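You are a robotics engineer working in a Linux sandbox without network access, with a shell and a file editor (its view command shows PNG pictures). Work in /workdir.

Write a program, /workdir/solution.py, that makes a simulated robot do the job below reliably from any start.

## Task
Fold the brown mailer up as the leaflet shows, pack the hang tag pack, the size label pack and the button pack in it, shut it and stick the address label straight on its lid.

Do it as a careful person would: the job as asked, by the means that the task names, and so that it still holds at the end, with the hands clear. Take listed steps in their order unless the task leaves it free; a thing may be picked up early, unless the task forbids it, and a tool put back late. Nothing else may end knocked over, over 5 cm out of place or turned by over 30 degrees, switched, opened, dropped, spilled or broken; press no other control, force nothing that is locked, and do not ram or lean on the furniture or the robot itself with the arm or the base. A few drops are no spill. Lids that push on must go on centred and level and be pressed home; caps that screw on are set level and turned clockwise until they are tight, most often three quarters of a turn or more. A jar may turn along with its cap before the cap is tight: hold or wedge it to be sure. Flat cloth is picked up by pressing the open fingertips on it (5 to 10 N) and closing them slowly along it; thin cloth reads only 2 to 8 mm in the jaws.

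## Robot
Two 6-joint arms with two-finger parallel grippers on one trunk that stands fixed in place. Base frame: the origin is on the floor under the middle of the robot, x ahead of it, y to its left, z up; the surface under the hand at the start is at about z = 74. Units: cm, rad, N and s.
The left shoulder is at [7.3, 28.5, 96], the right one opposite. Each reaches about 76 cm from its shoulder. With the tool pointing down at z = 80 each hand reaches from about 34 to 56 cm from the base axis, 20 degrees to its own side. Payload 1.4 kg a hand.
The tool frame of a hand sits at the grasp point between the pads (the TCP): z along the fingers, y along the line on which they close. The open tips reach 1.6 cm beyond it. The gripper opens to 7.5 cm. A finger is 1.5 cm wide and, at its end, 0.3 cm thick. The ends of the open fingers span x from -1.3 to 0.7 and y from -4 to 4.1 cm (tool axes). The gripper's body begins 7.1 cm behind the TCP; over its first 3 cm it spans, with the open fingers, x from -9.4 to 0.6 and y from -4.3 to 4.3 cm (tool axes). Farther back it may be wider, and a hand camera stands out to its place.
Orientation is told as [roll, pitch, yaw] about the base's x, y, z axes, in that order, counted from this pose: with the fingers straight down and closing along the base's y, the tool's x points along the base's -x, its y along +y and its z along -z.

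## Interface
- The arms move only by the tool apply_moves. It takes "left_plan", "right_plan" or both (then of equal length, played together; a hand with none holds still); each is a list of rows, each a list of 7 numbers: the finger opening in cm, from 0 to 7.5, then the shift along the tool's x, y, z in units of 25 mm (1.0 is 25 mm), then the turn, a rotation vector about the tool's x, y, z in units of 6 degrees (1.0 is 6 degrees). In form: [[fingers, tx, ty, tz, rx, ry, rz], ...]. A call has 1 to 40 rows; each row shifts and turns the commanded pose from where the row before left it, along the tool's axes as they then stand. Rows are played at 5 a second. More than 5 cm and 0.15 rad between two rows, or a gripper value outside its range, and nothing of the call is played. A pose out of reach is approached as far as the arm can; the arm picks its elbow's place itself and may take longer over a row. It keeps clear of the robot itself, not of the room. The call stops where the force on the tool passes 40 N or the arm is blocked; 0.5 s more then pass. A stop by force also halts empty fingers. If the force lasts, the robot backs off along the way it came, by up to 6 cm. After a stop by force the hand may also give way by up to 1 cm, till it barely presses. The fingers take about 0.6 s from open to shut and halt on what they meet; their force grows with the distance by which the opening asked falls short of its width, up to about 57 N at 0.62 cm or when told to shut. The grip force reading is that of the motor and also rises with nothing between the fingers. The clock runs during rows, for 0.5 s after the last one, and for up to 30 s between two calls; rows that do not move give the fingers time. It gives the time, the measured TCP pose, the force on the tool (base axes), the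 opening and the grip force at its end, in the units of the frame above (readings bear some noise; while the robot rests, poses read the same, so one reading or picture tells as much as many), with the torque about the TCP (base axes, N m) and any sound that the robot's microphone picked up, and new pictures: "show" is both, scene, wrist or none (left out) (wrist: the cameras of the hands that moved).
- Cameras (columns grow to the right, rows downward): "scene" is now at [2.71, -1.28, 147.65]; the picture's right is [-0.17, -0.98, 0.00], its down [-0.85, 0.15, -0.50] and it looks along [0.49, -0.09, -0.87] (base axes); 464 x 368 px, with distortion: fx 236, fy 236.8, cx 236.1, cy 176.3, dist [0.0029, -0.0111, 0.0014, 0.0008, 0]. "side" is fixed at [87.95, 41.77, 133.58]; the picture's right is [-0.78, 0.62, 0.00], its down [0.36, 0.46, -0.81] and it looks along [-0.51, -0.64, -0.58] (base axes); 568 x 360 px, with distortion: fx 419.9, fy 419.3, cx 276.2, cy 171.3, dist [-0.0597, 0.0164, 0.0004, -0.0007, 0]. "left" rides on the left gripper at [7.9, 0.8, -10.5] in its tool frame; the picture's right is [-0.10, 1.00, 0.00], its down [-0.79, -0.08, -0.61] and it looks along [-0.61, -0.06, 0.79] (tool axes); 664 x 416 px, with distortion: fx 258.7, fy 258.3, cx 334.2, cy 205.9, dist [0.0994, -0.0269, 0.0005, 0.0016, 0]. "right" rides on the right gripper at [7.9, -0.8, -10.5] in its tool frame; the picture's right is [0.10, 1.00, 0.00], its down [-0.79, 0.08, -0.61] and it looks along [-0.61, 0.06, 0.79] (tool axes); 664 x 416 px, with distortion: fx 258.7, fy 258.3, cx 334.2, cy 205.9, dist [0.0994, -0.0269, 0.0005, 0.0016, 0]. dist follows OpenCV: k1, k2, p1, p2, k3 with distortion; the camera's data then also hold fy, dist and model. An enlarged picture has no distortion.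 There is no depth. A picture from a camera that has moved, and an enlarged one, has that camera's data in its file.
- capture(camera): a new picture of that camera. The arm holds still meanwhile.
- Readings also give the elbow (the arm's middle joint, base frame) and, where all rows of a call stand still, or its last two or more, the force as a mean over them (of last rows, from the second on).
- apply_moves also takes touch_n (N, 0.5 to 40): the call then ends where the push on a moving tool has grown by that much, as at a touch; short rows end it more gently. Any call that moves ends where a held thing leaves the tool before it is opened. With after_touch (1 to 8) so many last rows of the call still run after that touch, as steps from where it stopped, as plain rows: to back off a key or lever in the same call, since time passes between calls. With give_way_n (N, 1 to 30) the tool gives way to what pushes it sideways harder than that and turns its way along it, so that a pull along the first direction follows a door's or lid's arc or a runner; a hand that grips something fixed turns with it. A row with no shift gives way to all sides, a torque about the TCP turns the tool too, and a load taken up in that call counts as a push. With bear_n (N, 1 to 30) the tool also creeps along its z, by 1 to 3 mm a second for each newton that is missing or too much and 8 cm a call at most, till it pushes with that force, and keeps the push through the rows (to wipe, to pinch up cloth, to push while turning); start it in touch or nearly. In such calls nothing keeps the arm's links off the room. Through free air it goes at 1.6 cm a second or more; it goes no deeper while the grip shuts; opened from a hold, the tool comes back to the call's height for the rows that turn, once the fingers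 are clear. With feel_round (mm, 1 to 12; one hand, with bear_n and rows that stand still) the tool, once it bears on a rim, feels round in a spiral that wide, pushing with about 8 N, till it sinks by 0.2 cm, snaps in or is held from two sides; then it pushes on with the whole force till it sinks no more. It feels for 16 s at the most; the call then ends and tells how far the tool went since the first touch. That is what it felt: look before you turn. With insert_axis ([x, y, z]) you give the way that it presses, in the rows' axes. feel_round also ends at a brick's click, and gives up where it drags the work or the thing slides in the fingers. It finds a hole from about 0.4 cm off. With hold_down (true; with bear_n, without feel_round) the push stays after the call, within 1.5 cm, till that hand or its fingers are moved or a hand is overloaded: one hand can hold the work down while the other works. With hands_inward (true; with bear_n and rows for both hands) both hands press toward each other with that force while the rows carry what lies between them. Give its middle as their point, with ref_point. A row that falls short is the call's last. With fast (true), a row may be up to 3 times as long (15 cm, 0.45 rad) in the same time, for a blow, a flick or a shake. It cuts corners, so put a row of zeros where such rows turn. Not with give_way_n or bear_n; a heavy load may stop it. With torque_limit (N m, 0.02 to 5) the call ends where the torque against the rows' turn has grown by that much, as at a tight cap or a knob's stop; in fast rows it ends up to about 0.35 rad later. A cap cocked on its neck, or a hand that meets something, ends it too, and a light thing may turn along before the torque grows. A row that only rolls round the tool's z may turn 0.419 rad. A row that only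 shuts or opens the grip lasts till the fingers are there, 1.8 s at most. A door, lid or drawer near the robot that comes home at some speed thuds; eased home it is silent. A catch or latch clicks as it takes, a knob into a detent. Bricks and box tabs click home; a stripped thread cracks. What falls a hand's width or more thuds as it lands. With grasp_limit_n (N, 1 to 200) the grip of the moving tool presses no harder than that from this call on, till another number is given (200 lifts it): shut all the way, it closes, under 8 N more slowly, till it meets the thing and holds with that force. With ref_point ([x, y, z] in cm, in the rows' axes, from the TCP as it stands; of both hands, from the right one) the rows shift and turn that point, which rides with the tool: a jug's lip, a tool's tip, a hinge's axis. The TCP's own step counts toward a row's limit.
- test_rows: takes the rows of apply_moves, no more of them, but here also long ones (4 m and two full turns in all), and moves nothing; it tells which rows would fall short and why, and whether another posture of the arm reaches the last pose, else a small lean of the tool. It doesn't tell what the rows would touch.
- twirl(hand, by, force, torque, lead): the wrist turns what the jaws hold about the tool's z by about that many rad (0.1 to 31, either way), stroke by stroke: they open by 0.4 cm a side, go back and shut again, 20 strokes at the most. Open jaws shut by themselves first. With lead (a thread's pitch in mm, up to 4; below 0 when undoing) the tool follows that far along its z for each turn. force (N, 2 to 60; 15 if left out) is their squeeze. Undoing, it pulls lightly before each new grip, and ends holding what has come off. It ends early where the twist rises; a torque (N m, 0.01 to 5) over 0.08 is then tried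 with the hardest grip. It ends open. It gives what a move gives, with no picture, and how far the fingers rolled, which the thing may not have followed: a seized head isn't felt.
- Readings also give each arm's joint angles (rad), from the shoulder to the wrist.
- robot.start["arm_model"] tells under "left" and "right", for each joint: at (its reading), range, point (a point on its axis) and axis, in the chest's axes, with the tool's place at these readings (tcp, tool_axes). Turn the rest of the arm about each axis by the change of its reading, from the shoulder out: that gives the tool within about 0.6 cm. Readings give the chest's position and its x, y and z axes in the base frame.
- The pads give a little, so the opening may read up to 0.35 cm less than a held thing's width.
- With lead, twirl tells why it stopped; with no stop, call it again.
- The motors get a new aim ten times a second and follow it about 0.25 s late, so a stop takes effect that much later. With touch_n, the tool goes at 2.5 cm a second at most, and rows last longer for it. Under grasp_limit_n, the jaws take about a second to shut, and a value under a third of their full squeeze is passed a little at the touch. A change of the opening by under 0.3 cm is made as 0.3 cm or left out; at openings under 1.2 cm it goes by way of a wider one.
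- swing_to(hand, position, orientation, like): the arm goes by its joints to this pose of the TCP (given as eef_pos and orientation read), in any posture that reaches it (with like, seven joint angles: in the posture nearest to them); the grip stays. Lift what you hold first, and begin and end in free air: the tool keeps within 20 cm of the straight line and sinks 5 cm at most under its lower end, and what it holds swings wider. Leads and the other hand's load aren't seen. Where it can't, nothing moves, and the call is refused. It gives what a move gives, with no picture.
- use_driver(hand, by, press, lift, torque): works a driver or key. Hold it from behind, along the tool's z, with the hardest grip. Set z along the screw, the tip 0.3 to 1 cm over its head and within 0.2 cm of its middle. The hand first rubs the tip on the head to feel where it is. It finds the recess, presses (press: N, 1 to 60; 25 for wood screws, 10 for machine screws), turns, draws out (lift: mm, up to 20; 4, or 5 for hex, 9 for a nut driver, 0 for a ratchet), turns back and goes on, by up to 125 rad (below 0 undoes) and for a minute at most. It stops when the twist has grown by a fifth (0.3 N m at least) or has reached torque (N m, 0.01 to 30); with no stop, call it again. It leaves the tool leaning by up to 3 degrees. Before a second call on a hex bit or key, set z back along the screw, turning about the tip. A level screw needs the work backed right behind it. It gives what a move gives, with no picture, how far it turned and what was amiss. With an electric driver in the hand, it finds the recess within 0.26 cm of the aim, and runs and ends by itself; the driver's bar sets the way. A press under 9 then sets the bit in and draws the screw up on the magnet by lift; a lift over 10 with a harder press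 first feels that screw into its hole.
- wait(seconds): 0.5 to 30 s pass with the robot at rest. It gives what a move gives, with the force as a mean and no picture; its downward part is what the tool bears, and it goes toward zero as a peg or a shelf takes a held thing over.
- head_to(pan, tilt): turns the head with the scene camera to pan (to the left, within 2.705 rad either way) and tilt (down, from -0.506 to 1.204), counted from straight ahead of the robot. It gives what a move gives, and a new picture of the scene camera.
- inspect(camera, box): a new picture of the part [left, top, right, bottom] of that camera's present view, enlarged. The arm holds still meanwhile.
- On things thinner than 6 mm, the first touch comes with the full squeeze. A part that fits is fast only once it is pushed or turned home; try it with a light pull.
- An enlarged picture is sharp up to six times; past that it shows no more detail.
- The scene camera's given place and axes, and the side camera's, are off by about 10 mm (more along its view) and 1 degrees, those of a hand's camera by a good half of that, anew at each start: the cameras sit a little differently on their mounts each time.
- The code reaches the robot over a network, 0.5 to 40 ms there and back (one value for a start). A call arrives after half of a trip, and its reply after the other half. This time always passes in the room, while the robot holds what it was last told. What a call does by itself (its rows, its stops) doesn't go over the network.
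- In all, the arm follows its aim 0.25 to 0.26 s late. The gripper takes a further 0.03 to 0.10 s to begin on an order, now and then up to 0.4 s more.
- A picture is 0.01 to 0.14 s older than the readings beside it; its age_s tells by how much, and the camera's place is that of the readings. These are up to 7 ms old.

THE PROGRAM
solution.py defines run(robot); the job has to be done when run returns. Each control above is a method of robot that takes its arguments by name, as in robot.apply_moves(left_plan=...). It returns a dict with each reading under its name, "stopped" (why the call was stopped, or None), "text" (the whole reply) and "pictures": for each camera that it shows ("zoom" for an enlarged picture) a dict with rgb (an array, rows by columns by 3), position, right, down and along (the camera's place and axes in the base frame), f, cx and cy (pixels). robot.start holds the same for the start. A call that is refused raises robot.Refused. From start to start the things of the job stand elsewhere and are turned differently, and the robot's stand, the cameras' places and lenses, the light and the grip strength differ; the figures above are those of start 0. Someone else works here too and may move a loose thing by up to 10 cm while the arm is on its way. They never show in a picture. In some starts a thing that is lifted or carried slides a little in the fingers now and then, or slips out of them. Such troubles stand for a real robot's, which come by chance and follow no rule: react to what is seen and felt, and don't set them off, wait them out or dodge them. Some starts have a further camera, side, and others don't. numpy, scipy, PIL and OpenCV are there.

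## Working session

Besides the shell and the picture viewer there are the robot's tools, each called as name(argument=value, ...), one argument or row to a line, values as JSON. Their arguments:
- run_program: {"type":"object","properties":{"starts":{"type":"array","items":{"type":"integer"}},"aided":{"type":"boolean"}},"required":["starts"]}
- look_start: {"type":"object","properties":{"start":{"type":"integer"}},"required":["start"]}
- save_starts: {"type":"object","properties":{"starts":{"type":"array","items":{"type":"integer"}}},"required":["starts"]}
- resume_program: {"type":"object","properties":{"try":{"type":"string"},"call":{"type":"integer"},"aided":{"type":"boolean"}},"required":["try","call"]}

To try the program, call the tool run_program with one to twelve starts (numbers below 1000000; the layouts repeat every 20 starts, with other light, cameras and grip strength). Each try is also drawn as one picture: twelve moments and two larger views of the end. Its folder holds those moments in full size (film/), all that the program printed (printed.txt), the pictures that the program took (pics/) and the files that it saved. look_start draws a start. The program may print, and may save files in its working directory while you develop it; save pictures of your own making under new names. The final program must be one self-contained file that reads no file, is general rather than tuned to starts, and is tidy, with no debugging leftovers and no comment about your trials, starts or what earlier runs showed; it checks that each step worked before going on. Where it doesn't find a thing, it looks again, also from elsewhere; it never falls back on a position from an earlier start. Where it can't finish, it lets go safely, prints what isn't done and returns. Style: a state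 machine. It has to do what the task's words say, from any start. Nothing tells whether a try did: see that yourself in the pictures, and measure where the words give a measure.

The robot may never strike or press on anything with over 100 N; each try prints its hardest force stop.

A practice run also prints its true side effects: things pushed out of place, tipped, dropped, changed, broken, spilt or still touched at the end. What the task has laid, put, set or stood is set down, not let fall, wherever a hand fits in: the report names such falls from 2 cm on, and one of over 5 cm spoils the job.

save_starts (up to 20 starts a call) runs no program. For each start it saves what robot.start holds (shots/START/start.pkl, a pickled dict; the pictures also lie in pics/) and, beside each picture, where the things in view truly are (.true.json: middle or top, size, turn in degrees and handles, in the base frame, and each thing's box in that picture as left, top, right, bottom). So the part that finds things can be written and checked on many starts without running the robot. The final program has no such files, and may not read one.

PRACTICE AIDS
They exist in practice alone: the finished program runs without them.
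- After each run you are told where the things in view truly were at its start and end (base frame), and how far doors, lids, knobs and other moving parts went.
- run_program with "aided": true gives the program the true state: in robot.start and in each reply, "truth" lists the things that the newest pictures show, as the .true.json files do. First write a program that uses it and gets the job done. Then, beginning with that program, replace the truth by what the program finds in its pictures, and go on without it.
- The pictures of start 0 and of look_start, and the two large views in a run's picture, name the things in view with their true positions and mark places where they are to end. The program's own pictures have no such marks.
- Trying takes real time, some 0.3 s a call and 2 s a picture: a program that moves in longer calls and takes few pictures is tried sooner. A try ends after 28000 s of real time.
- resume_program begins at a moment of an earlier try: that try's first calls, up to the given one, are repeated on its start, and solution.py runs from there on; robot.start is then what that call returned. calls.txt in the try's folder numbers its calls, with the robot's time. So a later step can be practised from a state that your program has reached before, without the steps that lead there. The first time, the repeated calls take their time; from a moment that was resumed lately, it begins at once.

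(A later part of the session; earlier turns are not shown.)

```bash
cd /workdir && cat p5_job.py
```

```text
# ---------------------------------------------------------------- moving things

# Places on the blank for the left and the right fingertip to slide it by.
DRAG_SPOTS = [((0, 13), (0, -13)), ((16, 0), (-9, 0)), ((-9, 0), (16, 0)), ((0, -13), (0, 13))]
LABEL_PLACE = vec(0, -2.1, LID_TOP)      # as the leaflet shows it from above
LABEL_DROOP = 5                          # by how much the label hangs more steeply than the fingers that hold it


def pack_stop(centre, camera, lean, g, up=0.0):
    """The right hand across a pack, leaning about the line on which its fingers close."""
    c, s = cos_sin(lean)
    R = yawed(camera - 180) @ ahead(lean) @ down(180)
    return Stop(centre + yawed(camera) @ vec(lean / 25, 0, 0.7 * c + 0.65 * abs(s) - 0.5 + up) - 0.9 * R[:, 2], R, g)


def stack_place(level):
    """The middle of a pack in the box, with so many under it."""
    return vec(0.6, 0, CARD + (level + 0.5) * 1.7)


class Packer(Folder):
    """Slides the mailer about, and handles the packs and the label."""

    # ---- the mailer

    def way_to_place(self):
        """The blank's poses on its way to the work place, clear of what stays where it is."""
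        start, goal = vec(*self.centre[:2], wrap(self.yaw)), self.work_place()
        fixed = np.vstack([self.feeder_points(), self.leaflet, np.linspace((10, self.wall, 0), (80, self.wall, 0), 70)])

        def through(*poses):
            return np.vstack([start] + [np.linspace(a, b, int(np.abs((b - a) / (1.5, 1.5, 4)).max()) + 2)[1:] for a, b in zip((start,) + poses, poses)])

        turning_places = [goal[:2] + (dx, dy) for dx in (0, 3, 6) for dy in (-4, 0, 4)]
        ways = [through(goal)] + [through(vec(*p, start[2]), vec(*p, 0), goal) for p in turning_places]
        return min(ways, key=lambda way: sum(0.1 + max(0, 1.4 - blank_gap(pose, fixed)) ** 2 for pose in way))

    def slide_blank(self, way):
        """Slides the blank along the first part of its way under two pressed fingertips."""
        hands, obstacles = self.hands, self.obstacles()
        way = way[np.abs(way[:, 2] - way[0, 2]) < 36]
        spots = max(DRAG_SPOTS, key=lambda pair: (yawed(way[[0, -1], 2].mean())[:2, :2] @ np.subtract(*pair))[1])
        plans = {}
        for h, spot in zip(SIDE, spots):
            options = []
            for lean in (0, 15, -12, 30):
                for shift in (0, 3.5, -3.5):
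                    point = vec(*spot, CARD) + shift * (vec(1, 0, 0) if spot[0] == 0 else vec(0, 1, 0))
                    R = ahead(lean) @ down(180)
                    stops = [Stop(vec(x, y, TABLE) + yawed(yaw) @ point - R @ CORNER, R, 0, FREE, CORNER) for x, y, yaw in way]
                    options.append((min(1.5, self.room_at(h, stops[::3] + stops[-1:], obstacles)), stops))
            plans[h] = max(options, key=lambda option: option[0])[1]
        for h, (first, *_) in plans.items():
            self.travel(h, first._replace(p=first.p + 4 * UP))
        hands.move(**{h: landing(stops[0]._replace(push=-9 * UP)) for h, stops in plans.items()})
        offsets = {h: hands.pose(h)[0] - stops[0].p for h, stops in plans.items()}

        def sliding(h):
            stops = plans[h]
            headings = [unit(b.p - a.p + 1e-9) for a, b in zip(stops, stops[1:])]
            return [stop._replace(p=stop.p + offsets[h], push=6 * (0.8 * heading - UP)) for stop, heading in zip(stops, headings[:1] + headings)]

        hands.move(step=1, **{h: sliding(h) for h in SIDE})
        ends = {h: sliding(h)[-1] for h in SIDE}
        hands.move(**{h: [end._replace(p=end.p + (end.p - hands.pose(h)[0]) * (1, 1, 0))] * 2 for h, end in ends.items()})
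        hands.move(**{h: [Stop(hands.pose(h)[0] + up * UP, ends[h].R) for up in (0, 5)] for h in SIDE})
        self.centre, self.yaw = vec(*way[-1, :2], TABLE), way[-1, 2]

    def carry_box(self):
        """Takes the box by its finished side walls and slides it to the work place."""
        hands = self.hands
        for h in SIDE:
            self.pinch_wall(h, 0)
        holds = {h: (self.local(hands.goal(h)[0]), yawed(-self.yaw) @ hands.goal(h)[1]) for h in SIDE}
        *place, self.yaw = self.work_place()
        self.centre = vec(*place, TABLE)
        hands.move(step=1, turn=3, **{h: [self.at(p, R, 0, FREE)] * 2 for h, (p, R) in holds.items()})
        for h in SIDE:
            self.let_go(h)

    # ---- the packs

    def grasp(self, name, centre, yaw, leans=(0, 10, -12, 20, 30, -25, 40, 50), skews=(0, 18, -18)):
        """The camera side and the least lean with which the right hand can take a pack there."""
        obstacles = self.obstacles(but=name)
        for lean, skew, camera in product(leans, skews, (yaw, yaw + 180)):
            g = PACKS[name].size[1] + (3 if skew else 2)
            if self.room_at("right", [pack_stop(centre, camera + skew, lean, g, up) for up in (0, 6)], obstacles, True) > 0.3:
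                return camera + skew, lean

    @staticmethod
    def in_way(name, place, way, spare=0.0):
        """Whether a pack would be touched by the sliding blank, or be too near it at the end for the fingers."""
        points = block(*place, PACKS[name].size, 1.5)
        return blank_gap(way[-1], points) < 2.4 + spare or any(blank_gap(pose, points) < 1 + spare for pose in way)

    def free_spot(self, name, lean, way):
        """A place beside the blank's way where a pack can be put down with this lean and taken again upright."""
        size, others, (_, _, z) = PACKS[name].size, cKDTree(self.pack_points(but=name)), self.packs[name][0]
        spots = [(vec(x, y, z), yaw) for x in np.arange(max(25, self.table_front + 5.5), 57, 1.0)
                 for y in np.arange(max(-40, self.wall + 6), -18, 1.0) for yaw in (180, 225, 135, 270)]
        corners = vec((28, -34), (54, -34), (54, -22))
        for place in sorted(spots, key=lambda spot: np.linalg.norm(spot[0][:2] - corners, axis=1).min() + 3 * (spot[1] != 180)):
            room = block(*place, size + (0, 3, 0), 1.5)
            if room[:, 1].min() < self.wall + 1 or others.query(room)[0].min() < 1 or self.in_way(name, place, way, 0.8):
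                continue
            if (put := self.grasp(name, *place, [lean], [0])) and self.grasp(name, *place, (0, 10)):
                return place[0], put[0]

    def take_pack(self, name, camera, lean):
        """Looks again from above the pack, and lifts it if it is still there."""
        hands, (centre, yaw) = self.hands, self.packs[name]
        g = PACKS[name].size[1] + (3 if abs(wrap(camera - yaw, 180)) > 5 else 2)
        self.travel("right", pack_stop(centre, camera, lean, g, 6))
        seen = fit_pack(self.hand_view("right"), name, centre, yaw)
        if seen is None or np.linalg.norm(seen[0] - centre) > 2:
            raise Trouble(f"the {name} is not where it was")
        centre, camera = seen[0], camera + wrap(seen[1] - yaw, 180)
        self.move("right", [pack_stop(centre, camera, lean, g, up) for up in (2.5, 0)])
        hands.rest("right", 0, rows=3, options=dict(grasp_limit_n=15))
        self.held["right"] = name, pack_stop(centre, camera, lean, 0)
        del self.packs[name]
        self.check_held(name)
        self.move("right", pack_stop(centre, camera, lean, 0, 4))
        self.check_held(name)

    def check_held(self, name):
        if abs(self.hands.width("right") - PACKS[name].size[1]) > 0.7:
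            del self.held["right"]
            raise Trouble(f"the {name} is not in the fingers")

    def put_pack(self, name, stop_at):
        """Sets the held pack down; stop_at gives the hand's stop at a height over its place."""
        hands = self.hands
        self.move("right", [stop_at(1.5), stop_at(0.5), stop_at(0), stop_at(0)._replace(push=-3 * UP)])
        self.check_held(name)
        del self.held["right"]
        hands.rest("right", PACKS[name].size[1] + 0.8, options=dict(grasp_limit_n=200))
        self.move("right", [stop_at(0.3)._replace(g=None), stop_at(3)._replace(g=None)])

    def put_pack_back(self):
        """Sets the held pack down where it was taken."""
        name, stop = self.held["right"]
        self.check_held(name)
        self.travel("right", stop._replace(p=stop.p + 4 * UP), load=3.5)
        self.put_pack(name, lambda up: stop._replace(p=stop.p + up * UP))

    def shift_pack(self, name, way):
        """Brings a pack towards where it is out of the way and easy to reach; false if there is no such place."""
        found = self.grasp(name, *self.packs[name])
        spot = found and self.free_spot(name, found[1], way)
        if not spot:
            return not self.grasp(name, *self.packs[name], (0, 10, -12, 20)) and self.draw_pack_in(name)
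        if np.linalg.norm(spot[0] - self.packs[name][0]) < 1.2 and abs(wrap(spot[1] - found[0], 180)) < 10:
            return False
        self.take_pack(name, *found)
        self.travel("right", pack_stop(*spot, found[1], 0, 4), load=3.5)
        self.put_pack(name, lambda up: pack_stop(*spot, found[1], 0, up))
        self.packs[name] = spot
        return True

    def draw_pack_in(self, name):
        """Hooks the fingertips behind a pack that cannot be grasped and draws it into the open; false if there is no room."""
        (centre, yaw), obstacles, options = self.packs[name], self.obstacles(but=name), []
        off = centre - vec(42, -26, 0)
        for turn, lean, camera in product((0, 30, -30, 70, -70), (45, 25, 60, 0), (180, 270, 90, 0)):
            axes = yawed(np.degrees(np.arctan2(off[1], off[0])) + turn)
            behind = ((block(centre, yaw, PACKS[name].size) - centre) @ axes[:, 0]).max() + 1.5 + lean / 50
            R, g = axes @ ahead(lean) @ down(camera), 0 if camera % 180 else 3
            stops = [Stop(vec(*centre[:2], TABLE + up) + (behind - back) * axes[:, 0] - R @ TIP, R, g)
                     for back, up in ((1, 6), (0, 2.5), (0, 1), (5, 1), (9.5, 1), (8.5, 1.3), (9.5, 6))]
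            swept = np.vstack([block(centre - back * axes[:, 0], yaw, PACKS[name].size, 1.5) for back in (3, 7)])
            room = min(self.room_at("right", stops[::2], obstacles), obstacles.query(swept)[0].min(), swept[:, 1].min() - self.wall)
            options.append((min(room, 1) - abs(turn) / 100 - 0.2 * (g == 0), stops))
        room, stops = max(options, key=lambda option: option[0])
        if room > -1:
            self.travel("right", stops[0])
            self.move("right", stops[1:], step=1.2)
        return room > -1

    def pack(self, name, camera, lean, level):
        """Lays a pack in the middle of the box, on top of those that are there."""
        def over(up, u=0.0, v=0.0, forward=9):
            stop = pack_stop(stack_place(level) + (u, v, 0.2 + up), 270, lean, 0)
            return self.at(stop.p + 0.9 * stop.R[:, 2], ahead(forward) @ stop.R, 0, vec(0, 0, 0.9))

        high = 8.5 - 1.7 * level
        self.take_pack(name, camera, lean)
        self.travel("right", over(high, -1.6, -19, 15), load=3.5)
        self.check_held(name)
        self.move("right", over(high, -0.9, 0, 15))
        self.put_pack(name, over)
        self.move("right", [over(*x)._replace(g=None) for x in ((high, -1.1, 0, 15), (high + 1, -3.6, -6, 15))])

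    def in_box(self, view, name, level):
        """Whether a pack is seen lying on top of the others, clear of where the lid's flaps go."""
        place = self.world(stack_place(level))
        for shift, turn in product(((0, 0, 0), (0, 2.5, 0), (0, -2.5, 0), (2, 0, 0), (-2, 0, 0)), (90, 60, 120)):
            if found := fit_pack(view, name, place + shift, self.yaw + turn):
                return (abs(self.local(block(*found, PACKS[name].size))) < (5.9, 8.2, LID_TOP)).all()
        return False

    # ---- the label

    def take_label(self):
        """Pinches the label's free end and peels it off the feeder."""
        def pinching(along, up, g, lean):
            centre, heading = self.label
            R = yawed(heading) @ ahead(lean) @ down(90)
            return Stop(centre + yawed(heading) @ vec(along - 2.8, 0, up) - R @ TIP, R, g)

        lean = next((a for a in (60, 55, 50) if all(self.hands.reaches("left", pinching(-4, up, 0, a)) for up in (0, 6))), 45)
        self.travel("left", pinching(-3, 7, 2.6, lean - 15))
        seen = fit_label(self.hand_view("left"), *self.label)
        if seen is None or np.linalg.norm(seen[0] - self.label[0]) > 2:
            raise Trouble("the label is not where it was")
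        self.label = seen
        self.move("left", [pinching(*x, 2.6, lean) for x in ((-4, 3), (-4, 0.6), (-2.5, 0.2), (0, 0.2), (0, 0.2))])
        self.move("left", [pinching(0, 0.4, 1.3, lean)] + [pinching(0, 0.7, 0, lean)] * 3)
        self.held["left"] = "label", pinching(0, 0.7, 0, lean)
        self.move("left", [pinching(*x, 0, lean) for x in ((0, 1.5), (0.3, 3), (0.3, 4.5), (-1, 7))], step=1)

    def stick_label(self):
        """Lays the held label on the lid, far end first; the right hand holds it down while the left one lets go."""
        def laying(u, up, g=0.0):
            return self.at(LABEL_PLACE + (u, 0, up) + shift, turn @ ahead(lean) @ down(90), g)

        def sloping(angle, up=0.0):
            c, s = cos_sin(angle)
            return laying(4.05 - 6.8 * c, 6.8 * s + up)

        shift, turn = np.zeros(3), np.eye(3)
        for lean in (60, 57, 54, 51, 48):
            if self.hands.leeway("left", laying(-5.8, 2)) > 0.5:
                break
        slope = 90 - lean + LABEL_DROOP
        hanging = ahead(-slope)
        self.travel("left", sloping(slope, 2.6), load=6)
        axes = yawed(self.yaw) @ hanging
        expected = self.world(self.where("left")) + 2.8 * axes[:, 0]
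        seen = fit_hanging_label(self.close_up(self.overview(), block(expected, 0, (12, 12, 6))), expected, axes)
        if seen is None:
            self.find_label()
            del self.held["left"]
            raise Trouble("the label is still on the feeder")
        across, twist = seen
        turn = hanging @ yawed(-twist) @ hanging.T
        shift = 2.8 * hanging[:, 0] - turn @ hanging @ vec(2.8, across, 0)
        self.move("left", [sloping(slope, 0.5)] * 2 + [sloping(angle) for angle in np.linspace(slope - 3, 7, 4)], step=1)
        holding = [self.at(LABEL_PLACE + (1.5, v, up), tool("right", 5, 35, 90), 0, CORNER, -n * UP) for v, up, n in ((-3, 5, 0), (0, 1, 0), (0, 0, 0), (0, 0, 6))]
        self.travel("right", holding[0])
        self.move("right", holding[1:])
        del self.held["left"]
        self.move("left", [laying(-2.5, 1.1, 1.3)] * 3)
        self.move("left", [laying(*x, 1.3) for x in ((-3.5, 1.2), (-5, 1.4), (-5.8, 2), (-5.8, 6))], step=1)
        self.lift_off("right", 4)
        self.travel("left", LOOKOUT["left"])

    def rub_label(self):
        """Presses the label down all along its length."""
        def touching(u, up, n=0):
            return self.at(LABEL_PLACE + (u, 0, up), ahead(10) @ down(180), 3.6, CORNER, -n * UP)

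        self.travel("right", touching(3, 4))
        self.move("right", [touching(u, *x) for u in (3.2, 1.6, 0, -1.6, -3.2) for x in ((1,), (0,), (0, 8), (0, 8), (0,), (1,))])
        self.lift_off("right", 5)

    def label_on_lid(self, view):
        """The label's distance from its place on the lid and its turn, if it is seen there."""
        place = self.world(LABEL_PLACE)
        for shift in ((0, 0, 0), (0, 2, 0), (0, -2, 0), (2, 0, 0), (-2, 0, 0)):
            if found := fit_label(view, place + shift, self.yaw):
                return np.linalg.norm((found[0] - place)[:2]), wrap(found[1] - self.yaw)


# ---------------------------------------------------------------- the job

class State(Enum):
    SURVEY = "finding the things"
    CALIBRATE = "calibrating the hands"
    PLACE = "putting the blank in its place"
    INNER_WALLS = "creasing the inner walls"
    BACK_EARS = "folding the back ears"
    FRONT_WALL = "raising the front wall"
    FRONT_EARS = "folding the front ears"
    OUTER_WALLS = "creasing the outer walls"
    SIDE_WALLS = "locking the side walls"
    PACKS = "packing the packs"
    WINGS = "folding the lid's wings"
    LID = "shutting the lid"
    LABEL = "sticking the label on"
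    RUB = "pressing the label down"
    DONE = "done"


class GiveUp(Exception):
    """A step has been tried too often."""


class Job(Packer):
    """The state machine. A state's method checks what was last seen, acts once if need be, and returns the next state."""
    BOTH = ("right", "left")

    def __init__(self, robot):
        super().__init__(robot)
        self.state, self.tries, self.calibrated, self.packed = State.SURVEY, Counter(), set(), []

    def run(self):
        try:
            while self.state is not State.DONE:
                try:
                    self.state = getattr(self, "do_" + self.state.name.lower())()
                except (Trouble, self.robot.Refused) as trouble:
                    print(f"While {self.state.value}: {trouble}")
                    self.recover()
        except GiveUp as reason:
            states = list(State)
            print(f"Gave up {reason}. Not done:", "; ".join(state.value for state in states[states.index(self.state):-1]))
        self.free_hands()

    def may_try(self, what, times):
        self.tries[what] += 1
        return self.tries[what] <= times

    def insist(self, what, times):
        if not self.may_try(what, times):
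            raise GiveUp(what)

    def free_hands(self):
        """Takes both hands off the work, the one that held it down last. A held pack is set down, and a held label kept."""
        hands = self.hands
        for h in (hands.moved_last, OTHER[hands.moved_last]):
            try:
                if h == "right" and h in self.held:
                    self.lift_off(h, 3)
                    self.put_pack_back()
                if h in self.held:
                    self.travel(h, LOOKOUT[h]._replace(g=0), load=6)
                    continue
                if hands.pose(h)[0][2] < TABLE + 16 or hands.opening[h] < 7.5:
                    self.let_go(h, 6)
                self.travel(h, LOOKOUT[h])
            except (Trouble, self.robot.Refused) as trouble:
                print(f"While freeing the {h} hand: {trouble}")

    def recover(self):
        """Frees the hands and looks at everything afresh."""
        while True:
            self.insist("recovering", 15)
            self.free_hands()
            try:
                if len(self.calibrated) == 2:
                    self.look(*self.loose_creases())
                    self.find_packs([name for name in PACKS if name not in self.packed])
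                return
            except (Trouble, self.robot.Refused) as trouble:
                print(f"While looking again: {trouble}")

    def moved_to_place(self, slack):
        """Takes one step towards having the blank at the work place with no pack in the way, if that is needed."""
        way = self.way_to_place()
        if blocking := [name for name, place in self.packs.items() if self.in_way(name, place, way)]:
            self.insist("moving packs out of the way", 12)
            if not any(self.shift_pack(name, way) for name in sorted(self.packs, key=lambda name: name not in blocking)):
                raise Trouble(f"there is no free place for the {blocking[0]}")
            self.find_packs(PACKS)
        elif self.off_place() > slack and self.may_try(f"sliding the blank while {self.state.value}", 10):
            self.slide_blank(way)
            self.look()
        else:
            return False
        return True

    # ---- the states

    def do_survey(self):
        self.insist("looking for the things", 3)
        self.centre = vec(35, 0, TABLE)
        self.park()
        if self.find_blank(with_head=True) < 0.6:
            raise Trouble("the flat mailer is not clearly seen")
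        self.find_bounds()
        return State.CALIBRATE

    def do_calibrate(self):
        for h in self.BOTH:
            if h not in self.calibrated:
                self.insist("calibrating the hands", 6)
                centre, yaw, share = self.centre, self.yaw, self.calibrate_hand(h)
                self.find_blank()
                if share > 0.7 and np.linalg.norm(self.centre - centre) < 0.3 and abs(wrap(self.yaw - yaw)) < 1:
                    self.calibrated.add(h)
                return State.CALIBRATE
        self.find_label()
        self.find_packs(PACKS)
        return State.PLACE

    def do_place(self):
        return State.PLACE if self.moved_to_place(1) else State.INNER_WALLS

    def do_inner_walls(self):
        if self.moved_to_place(2.5):
            return State.INNER_WALLS
        for h in self.BOTH:
            if self.folds[h + " top"] + self.folds[h + " inner"] < 29:
                self.insist(f"creasing the {h} inner wall", 7)
                self.crease_inner_wall(h)
                self.look(h + " inner")
                return State.INNER_WALLS
        return State.BACK_EARS

    def do_back_ears(self):
        if self.moved_to_place(2.5):
            return State.BACK_EARS
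        for side in self.BOTH:
            name = side + " back ear"
            if self.folds[name] < 82 and self.may_try(name, 8):
                self.fold_back_ear(side)
                self.look(name)
                return State.BACK_EARS
        return State.FRONT_WALL

    def do_front_wall(self):
        if self.moved_to_place(2.5):
            return State.FRONT_WALL
        if self.folds["front"] < 58:
            self.insist("raising the front wall", 9)
            self.raise_front()
        elif self.folds["front"] < 76 and self.may_try("setting the front wall", 3):
            self.set_front()
        else:
            return State.FRONT_EARS
        self.look("front")
        return State.FRONT_WALL

    def do_front_ears(self):
        for h in self.BOTH:
            name = h + " front ear"
            if self.folds[name] < 78:
                self.insist("folding the " + name, 4)
                self.fold_front_ear(h)
                self.look(name)
                return State.FRONT_EARS
        return State.FRONT_EARS if self.moved_to_place(2) else State.OUTER_WALLS

    def do_outer_walls(self):
        for h in self.BOTH:
            if self.folds[h + " outer"] < 30:
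                self.insist(f"creasing the {h} outer wall", 4)
                self.crease_outer_wall(h)
                self.look(h + " outer", h + " inner")
                return State.OUTER_WALLS
        return State.SIDE_WALLS

    def do_side_walls(self):
        for h in self.BOTH:
            if not self.locked(h):
                self.insist(f"locking the {h} wall", 4)
                if self.locked(OTHER[h]):
                    self.pinch_wall(OTHER[h])
                else:
                    self.hold_back_up()
                self.roll_wall(h)
                self.let_go(OTHER[h])
                self.look(h + " outer", h + " top", h + " inner", "back")
                return State.SIDE_WALLS
        return State.PACKS

    def do_packs(self):
        if self.off_place() > 2.5 and self.may_try("moving the box", 3):
            self.carry_box()
            self.look()
            return State.PACKS
        waiting = [name for name in PACKS if name not in self.packed]
        if not waiting:
            return State.WINGS
        name, level = waiting[0], len(self.packed)
        self.insist("packing the " + name, 6)
        self.find_packs(waiting)
        if name in self.packs and np.linalg.norm(self.local(self.packs[name][0])[:2]) > 9:
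            found = self.grasp(name, *self.packs[name], (0, 10, -12, 20))
            if not found:
                self.shift_pack(name, self.way_to_place()[-1:])
                return State.PACKS
            self.pack(name, *found, level)
        if self.in_box(self.look(), name, level):
            self.packed.append(name)
            self.packs.pop(name, None)
        return State.PACKS

    def do_wings(self):
        least = min(self.folds[h + " wing"] for h in SIDE)
        if least < 45:
            self.insist("creasing the wings", 3)
            self.crease_wings()
        elif least < 84 and self.may_try("flattening the wings", 3):
            self.flatten_wings()
        else:
            return State.LID
        self.look("left wing", "right wing", "lid")
        return State.WINGS

    def do_lid(self):
        if self.folds["lid"] > 86:
            return State.LABEL
        if self.off_place() > 3.5 and self.may_try("moving the box", 5):
            self.carry_box()
        elif self.folds["tuck"] < 22:
            self.insist("creasing the tuck flap", 3)
            self.crease_tuck()
        else:
            self.insist("shutting the lid", 4)
            self.shut_lid()
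        self.look("lid", "tuck")
        return State.LID

    def do_label(self):
        self.insist("sticking the label on", 4)
        if "left" not in self.held:
            if self.tries["sticking the label on"] > 1 and self.label_on_lid(self.look()):
                return State.RUB
            self.find_label()
            self.take_label()
        self.stick_label()
        return State.RUB

    def do_rub(self):
        self.insist("pressing the label down", 3)
        self.rub_label()
        seen = self.label_on_lid(self.look("lid"))
        if seen is None:
            raise Trouble("the label is not seen on the lid")
        print(f"The label lies {seen[0]:.1f} cm from its place, turned by {seen[1]:.0f} degrees; the lid is at {self.folds['lid']:.0f} degrees.")
        return State.DONE if self.folds["lid"] > 86 else State.RUB


def run(robot):
    Job(robot).run()
```

```bash
cd /workdir && cat dev.py aid.py b.sh lg2.py; cat x.py; cat off.py
```

```text
# ---------------------------------------------------------------- DEV ONLY
import sys, pickle, base64, zlib, time, traceback
np.set_printoptions(precision=2, suppress=True, linewidth=200)
LOG = open('log.txt', 'w', buffering=1)
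def log(*a): LOG.write(' '.join(map(str, a)) + '\n')
def short(n): return ''.join(w[0] for w in n.split()) if ' ' in n else n
def keyof(n): return n.replace('brown mailer ', '').replace(' wall top', ' top').replace(' wall', '').replace(' flap', '').replace('lid wing', 'wing')
def packed_view(v): return dict(png=cv2.imencode('.png', v.rgb)[1], p=v.p, R=v.R, focal=v.focal, middle=v.middle, lens=v.lens, white=v.white)
class Counting:
    def __init__(s, r): s._r = r; s.n = 0; s.start = r.start; s.Refused = r.Refused; s.truth = {}; s.t = 0
    def __getattr__(s, k):
        f = getattr(s._r, k)
        def g(**kw):
            if k == 'apply_moves' and globals().get('TESTROWS', 1):
                P = {a: b for a, b in kw.items() if a.endswith('_plan')}
                if max(np.abs(np.array(b)[:, 1:]).max() for b in P.values()) > 0.02:
                    t = s._r.test_rows(**P)['text']; s.n += 1
                    if 'short' in t: log('   SHORT', s.n, sys._getframe(3).f_code.co_name, sys._getframe(4).f_code.co_name, re.sub(r'row (\d+)(, \d+)*', r'r\1', t).replace('\n', ' ')[:150])
            s.n += 1; r = f(**kw); s.t = r.get('time_s', s.t)
            if r.get('stopped'): log('   STOP', s.n, r['stopped'][:260])
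            if r.get('pictures'): s.truth.update({t['name']: t for t in r.get('truth', [])})
            for l in r.get('text', '').split('\n'):
                if any(w in l.lower() for w in ('sound', 'heard', 'click', 'thud', 'microph')): log('   SOUND', s.n, l[:90])
            return r
        return g
class Dev(Job):
    def __init__(s, robot):
        ck = globals().get('CKPT'); robot = Counting(robot); s.gauge = None; s.saved = 0
        if not ck: Job.__init__(s, robot); return
        d = pickle.loads(zlib.decompress(base64.b64decode(ck))); s.__dict__.update(d['job']); s.robot = robot; robot.n = d['n']; s.state = State[s.state]
        s.hands = object.__new__(Hands); s.hands.__dict__.update(d['hands']); s.hands.robot = robot; s.hands.arm = {}
        for h in SIDE: a = s.hands.arm[h] = object.__new__(Arm); a.__dict__.update(d['arm'][h])
    def ck(s):
        H = {k: v for k, v in s.hands.__dict__.items() if k not in ('robot', 'arm')}; H['last'] = {k: v for k, v in H['last'].items() if k not in ('pictures', 'truth')}
        J = {k: v for k, v in s.__dict__.items() if k not in ('robot', 'hands')}; J['state'] = s.state.name
        d = dict(job=J, hands=H, arm={h: a.__dict__ for h, a in s.hands.arm.items()}, n=s.robot.n)
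        open('ck.txt', 'a').write(f"{s.robot.n} {s.state.name} " + base64.b64encode(zlib.compress(pickle.dumps(d))).decode() + '\n')
    def save(s, tag, views, **more):
        s.saved += 1
        pickle.dump(dict(tag=tag, n=s.robot.n, views=[packed_view(v) for v in views], truth=dict(s.robot.truth), gauge=s.gauge, **more), open(f'd{s.robot.n:04d}_{tag}.pkl', 'wb'))
    def st(s, tag, *hs, part=TIP):
        for h in hs or SIDE:
            p, R = s.hands.pose(h); c, Rc = s.hands.goal(h); B = yawed(s.yaw)
            log('  ', s.robot.n, tag, h[0], 'tip', s.where(h, part), 'e', (p + R @ part - c - Rc @ part) @ B, 'er %.0f' % np.degrees(np.linalg.norm(rotvec(R @ Rc.T))), 'f', (s.hands.force(h) @ B).round(1), 'read', (vec(*s.hands.last[h + '_contact_force']) @ B).round(0), 'g', s.hands.width(h))
    def zoom(s, cam='side', p=(0, 0, 5), rad=14):
        if cam not in s.robot.start['pictures'] and cam == 'side' and not globals().get('CKPT'): cam = 'scene'
        v = View(s.robot.capture(camera=cam)['pictures'][cam], vec(0, 0)); P = s.world(p); x, y = v.pixels(P); r = v.focal[0] * rad / np.linalg.norm(P - v.p); rx = r * v.size[0] / v.size[1]
        s.robot.inspect(camera=cam, box=[int(max(0, x - rx)), int(max(0, y - r)), int(min(v.size[0], x + rx)), int(min(v.size[1], y + r))])
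    def set_gauge(s):
        t = s.robot.truth['brown mailer']; s.gauge = vec(*t['centre'][:2], 74), s.centre.copy(), wrap(s.yaw - t['yaw'] - 90)
    def gauged(s, p, yaw):
        t0, c0, dy = s.gauge
        return c0 + yawed(dy) @ (vec(*p) - t0), wrap(yaw + 90 + dy)
BOUNDS={(36.6,-10.0):(24,75,-56),(36.6,4.3):(18,75,-46),(25.5,-2.3):(15,63,-44),(34.1,-11.2):(17,68,-48),(38.0,-3.7):(25.5,77,-44),(33.2,3.2):(19,70,-43),(42.5,4.9):(25,77,-44),(44.1,2.3):(26.5,81,-43),(39.3,2.0):(24,77,-44),(39.2,0.7):(21,74,-42),(38.8,2.1):(29.5,77,-44),(51.0,-2.3):(25,78,-43),(43.3,2.2):(20,74,-45),(26.7,4.0):(15,66,-44),(41.5,-3.3):(29.5,85,-44),(31.3,-1.1):(17,68,-45),(38.9,0.1):(24.5,70,-45),(25.3,1.1):(15,68,-44),(33.7,3.9):(21,71,-45),(34.7,-0.9):(21,71,-45)}
def fmt(folds, keys=None): return ' '.join(f"{short(k)}={v:.0f}" for k, v in folds.items() if (abs(v) > 1.5 if keys is None else k in keys))
def logged(cls, names):
    for n in names:
        def w(s, *a, _f=getattr(cls, n), _n=n, **k):
            log(f'- {s.robot.n} {_n}', *[x for x in a if isinstance(x, (str, int, float))]); return _f(s, *a, **k)
        setattr(cls, n, w)
def stepped(cls):
    for st in list(State)[:-1]:
        def w(s, _f=getattr(cls, 'do_' + st.name.lower())):
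            s.ck(); return _f(s)
        setattr(cls, 'do_' + st.name.lower(), w)
class Logged(Dev): pass
logged(Logged, 'fold_back_ear raise_front crease_inner_wall set_front fold_front_ear crease_outer_wall hold_back_up roll_wall crease_wings flatten_wings crease_tuck shut_lid slide_blank carry_box take_pack shift_pack draw_pack_in pack take_label stick_label rub_label recover pinch_wall'.split())
stepped(Logged)
def true_state(s):
    T = s.robot.truth; t = T.get('brown mailer')
    folds = {keyof(k): v['now'] for k, v in T.items() if 'now' in v and keyof(k) in PANELS}
    if t: c, y = s.gauged(t['centre'], t['yaw']); return vec(*c[:2], TABLE), y, folds, t['tilt']
    return None, None, folds, None
class Aided(Logged):
    def find_bounds(s):
        s.save('over', [s.overview()], centre=s.centre, yaw=s.yaw); s.set_gauge(); s.robot.inspect(camera='scene', box=[150, 20, 330, 140])
        f, l, w = BOUNDS[min(BOUNDS, key=lambda k: np.linalg.norm(s.gauge[0][:2] - k))]; d = s.gauge[1] - s.gauge[0]
        s.table_front, s.wall, s.leaflet = f, w, np.linspace((l, -25, 0), (l, 25, 0), 40); log('gauge', s.gauge, 'bounds', f, l, w)
    def calibrate_hand(s, h):
        r = Job.calibrate_hand(s, h); log('cal', h, '%.2f' % r, np.degrees(s.hands.arm[h].errors[:6]).round(1)); return r
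    def true_pack(s, n):
        t = s.robot.truth.get(n); return t and s.gauged(t['centre'], t['yaw'] - 90)
    def true_label(s):
        t = s.robot.truth.get('address label'); return t and s.gauged(t['centre'], t['yaw'])
    def find_packs(s, names):
        s.park(); s.robot.truth.clear(); o = s.overview(); first = not getattr(s, 'had_packs', 0); s.had_packs = 1
        if any(n not in s.robot.truth for n in names):
            s.travel('right', Stop(vec(27, -28, TABLE + 24), down(180), 7.5)); s.save('hsearch', [s.hand_view('right')])
        for n in names:
            s.packs.pop(n, None); p = s.true_pack(n); log('   pack', n, p)
            if p:
                s.packs[n] = p
                if first: s.save('pack', [s.close_up(o, block(*p, (14, 14, 2)))], name=n)
    def find_label(s):
        s.park(); o = s.overview(); s.label = s.true_label(); log('   label', s.label)
        s.save('label', [s.close_up(o, block(*s.label, (14, 14, 2))), o])
    def look(s, *changed):
        s.robot.truth.clear(); before = s.centre, s.yaw, dict(s.folds)
        for h in SIDE: s.travel(h, LOOKOUT[h])
        frames = panel_frames(s.folds)
        points = [s.world(frames[name][0] @ vec(u, v, 0) + frames[name][1]) for name, (*_, outline) in PANELS.items() for u, v in outline]
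        views = [s.close_up(s.overview(), points, 10)] + [s.hand_view(h) for h in SIDE]
        c, y, folds, tilt = true_state(s)
        if c is None or any(k not in folds for k in changed if k in PANELS and k != 'base'):
            try: s.robot.capture(camera='side'); c, y, folds, tilt = true_state(s)
            except s.robot.Refused: pass
        s.save('look', views, centre=before[0], yaw=before[1], folds=before[2], changed=changed, packs=dict(s.packs), packed=list(s.packed), label=s.label, state=s.state.name)
        if c is not None: s.centre, s.yaw = c, y
        s.folds.update(folds)
        log(f'  LOOK {s.robot.n} t={s.robot.t:.0f}', c if c is None else c[:2].round(1), '%.0f' % s.yaw, f'TILT {tilt}' if tilt else '', '| pred', fmt(before[2], changed[:4]), '|', fmt(folds), '| hidden', ' '.join(short(k) for k in PANELS if k not in folds and k != 'base'))
def aided_run(robot, cls=None):
    s = (cls or Aided)(robot); G = globals()
    def fit_pack(view, n, c, y): s.save('hpack', [view], name=n, guess=(c, y)); return s.true_pack(n)
    def fit_label(view, c, y): s.save('hlabel', [view], guess=(c, y)); return s.true_label()
    def fit_hanging_label(view, expected, axes): s.save('hang', [view], expected=expected, axes=axes); log('   hang', expected, s.true_label()); return 0, 0, 0
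    G.update(fit_pack=fit_pack, fit_label=fit_label, fit_hanging_label=fit_hanging_label, print=lambda *a: log('PRINT', *a))
    try: s.run()
    except Exception: log(traceback.format_exc())
    t = s.robot.truth.get('address label'); m = s.robot.truth.get('brown mailer')
    if t and m: log('label in box frame', (vec(*t['centre']) - vec(*m['centre'][:2], 74)) @ yawed(m['yaw'] + 90), wrap(t['yaw'] - m['yaw']), t['tilt'])
    log('END', s.state.name, s.robot.n, s.robot.t)
def tr(s, tag, keys, h=None, cams=('side', 'scene'), hs=()):
    """log the truth of some creases, taking as few pictures as needed"""
    s.robot.truth.clear()
    for c in ([h] if h else []) + list(cams):
        try: s.robot.capture(camera=c)
        except s.robot.Refused: continue
        c_, y, folds, tilt = true_state(s)
        if all(k in folds for k in keys): break
    log('  TR', s.robot.n, tag, ' '.join(f"{short(k)}={folds[k]:.1f}" if k in folds else short(k) + '=?' for k in keys), '' if c_ is None else f'box {c_[:2].round(1)} {y:.0f} {tilt}',
        *[f"| {x[0]} g={s.hands.width(x):.2f} gf={s.hands.last[x + '_grasp_force']:.0f} tip={s.where(x).round(2)} f={(s.hands.force(x) @ yawed(s.yaw)).round(0)} read={(vec(*s.hands.last[x + '_contact_force']) @ yawed(s.yaw)).round(0)}" for x in hs or ([h] if h else [])])
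    return folds
Dev.tr = tr
class Checked(Logged):
    def find_bounds(s):
        Job.find_bounds(s); s.set_gauge(); s.robot.inspect(camera='scene', box=[150, 20, 330, 140])
        log('gauge', s.gauge, 'bounds', s.table_front, s.wall, s.leaflet[:, 0].min(), BOUNDS[min(BOUNDS, key=lambda k: np.linalg.norm(s.gauge[0][:2] - k))])
    calibrate_hand = Aided.calibrate_hand; true_pack = Aided.true_pack; true_label = Aided.true_label
    def find_packs(s, names):
        Job.find_packs(s, names); o = []
        for n in names:
            p, t = s.packs.get(n), s.true_pack(n)
            o.append(short(n) + (' MISSING' if p is None else f' {p[0][:2].round(0)} {p[1]:.0f}') + ('' if p is not None and t is not None and np.linalg.norm(p[0] - t[0]) < .6 else f' TRUE {t}'))
        log('   packs', *o)
    def find_label(s):
        Job.find_label(s); log('   label', s.label, s.true_label())
    def look(s, *changed):
        s.robot.truth.clear(); before = s.centre, s.yaw, dict(s.folds); G = globals(); real = G['track_mailer']; got = []
        def spy(views, guesses, ch): r = real(views, guesses, ch); got.append((views, guesses, r)); return r
        G['track_mailer'] = spy
        try: return Job.look(s, *changed)
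        finally:
            G['track_mailer'] = real
            if got:
                s.save('look', got[0][0], centre=before[0], yaw=before[1], folds=before[2], guesses=got[0][1], changed=changed, packs=dict(s.packs), packed=list(s.packed), label=s.label, state=s.state.name)
                c, y, folds, tilt = true_state(s); bad = [f'{short(k)}={s.folds[k]:.0f}/{v:.0f}' for k, v in folds.items() if abs(s.folds[k] - v) > 6]
                if c is not None and (np.linalg.norm(c - s.centre) > .45 or abs(wrap(y - s.yaw)) > 1.5): bad.append(f'{c[:2].round(1)} {y:.0f}')
                log(f'  LOOK {s.robot.n} t={s.robot.t:.0f}', s.centre[:2].round(1), '%.0f' % s.yaw, f'TILT {tilt}' if tilt else '', '| pred', fmt(before[2], changed[:4]), '|', fmt({**s.folds, **folds}), '| share', *['%.2f' % g[2][1] for g in got], *(['WRONG'] + bad if bad else []))
def checked_run(robot, cls=None):
    s = (cls or Checked)(robot); G = globals(); real = dict(G)
    def fit_hanging_label(view, expected, axes):
        s.save('hang', [view], expected=expected, axes=axes); r = real['fit_hanging_label'](view, expected, axes); log('   hang', r, expected, s.true_label()); return r
    G.update(fit_hanging_label=fit_hanging_label, print=lambda *a: log('PRINT', *a))
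    try: s.run()
    except Exception: log(traceback.format_exc())
    t = s.robot.truth.get('address label'); m = s.robot.truth.get('brown mailer')
    if t and m: log('label in box frame', (vec(*t['centre']) - vec(*m['centre'][:2], 74)) @ yawed(m['yaw'] + 90), wrap(t['yaw'] - m['yaw']), t['tilt'])
    log('END', s.state.name, s.robot.n, s.robot.t)
#!/bin/bash
# b.sh exp.py [RUN call]
cd /workdir; cat p1_core.py p2_see.py p2b_track.py p3_bench.py p4_fold.py p5_job.py dev.py aid.py $1 > solution.py
if [ -n "$2" ]; then d=$(ls -d runs/$2* | tail -1); read n st c < <(grep "^$3 " $d/ck.txt | tail -1); echo "CKPT='$c'" >> solution.py; echo "try $(basename $d) call $n $st"; fi
python3 -m py_compile solution.py
import sys,subprocess,re
# compact: collapse stroke series, drop repeats
out=subprocess.run(['python3','lg.py']+sys.argv[1:],capture_output=True,text=True).stdout.split('\n'); last=None; seen=set()
for l in out:
    m=re.match(r' (\d+) (crease_inner_wall \w+|fold_back_ear \w+|raise_front) => +(\[.*?\] \S+) .*?\((\w+)=\d+\)(.*)',l)
    if m:
        v=re.search(m[4]+r'=(-?\d+)',m[5]); t=(v[1] if v else '.')+(' '+m[5][m[5].index('WRONG'):] if 'WRONG' in m[5] else '')
        print((' '+t) if last==m[4] else f'{"" if last else chr(10)} | {m[1]} {m[4]} {m[3]}: {t}',end=''); last=m[4]; continue
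    if l.startswith('====='): seen=set()
    k=re.sub(r'\d\.\d\d','',l)
    if k in seen or not l: continue
    seen.add(k); print('\n'+l.replace('; the commanded pose is now the measured one','').replace('stopped in ','')[:190],end=''); last=None
print()
TESTROWS = 0
def run(robot): checked_run(robot)
import pickle,glob,sys,time,json
for f in ('p1_core','p2_see','p2b_track','p3_bench','p4_fold','p5_job'): exec(compile(open(f'/workdir/{f}.py').read(),f+'.py','exec'))
np.set_printoptions(precision=2,suppress=True,linewidth=200)
def start(n): return pickle.load(open(f'/workdir/shots/{n}/start.pkl','rb'))
def unview(d):
    v=View(dict(rgb=cv2.imdecode(d['png'],1),position=d['p'],right=d['R'][:,0],down=d['R'][:,1],along=d['R'][:,2],f=d['focal'][0],fy=d['focal'][1],cx=d['middle'][0],cy=d['middle'][1],dist=d['lens']),d['white']); return v
def load(f):
    d=pickle.load(open(f,'rb')); d['views']=[unview(v) for v in d['views']]; d['file']=f; return d
def gauged(g,p,yaw):
    t0,c0,dy=g; return c0+yawed(dy)@(vec(*p)-t0),wrap(yaw+90+dy)
def montage(ims,cols,W,out='/workdir/v/m.png',aspect=.66):
    L=[]
    for i in ims:
        H=int(W*aspect); k=min(W/i.shape[1],H/i.shape[0]); i=cv2.resize(i,None,fx=k,fy=k,interpolation=cv2.INTER_AREA if k<1 else cv2.INTER_CUBIC)
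        o=np.zeros((H,W,3),np.uint8); o[:i.shape[0],:i.shape[1]]=i[:H,:W]; L.append(o)
    L+=[L[0]*0]*(-len(L)%cols); cv2.imwrite(out,np.vstack([np.hstack(L[r:r+cols]) for r in range(0,len(L),cols)])[...,::-1])
import zlib,base64
def ckpt(run,call=None):
    L=[l.split() for l in open(sorted(glob.glob(f'/workdir/runs/{run}*'))[-1]+'/ck.txt')]
    l=[x for x in L if call is None or int(x[0])<=call][-1]; return pickle.loads(zlib.decompress(base64.b64decode(l[2])))
```

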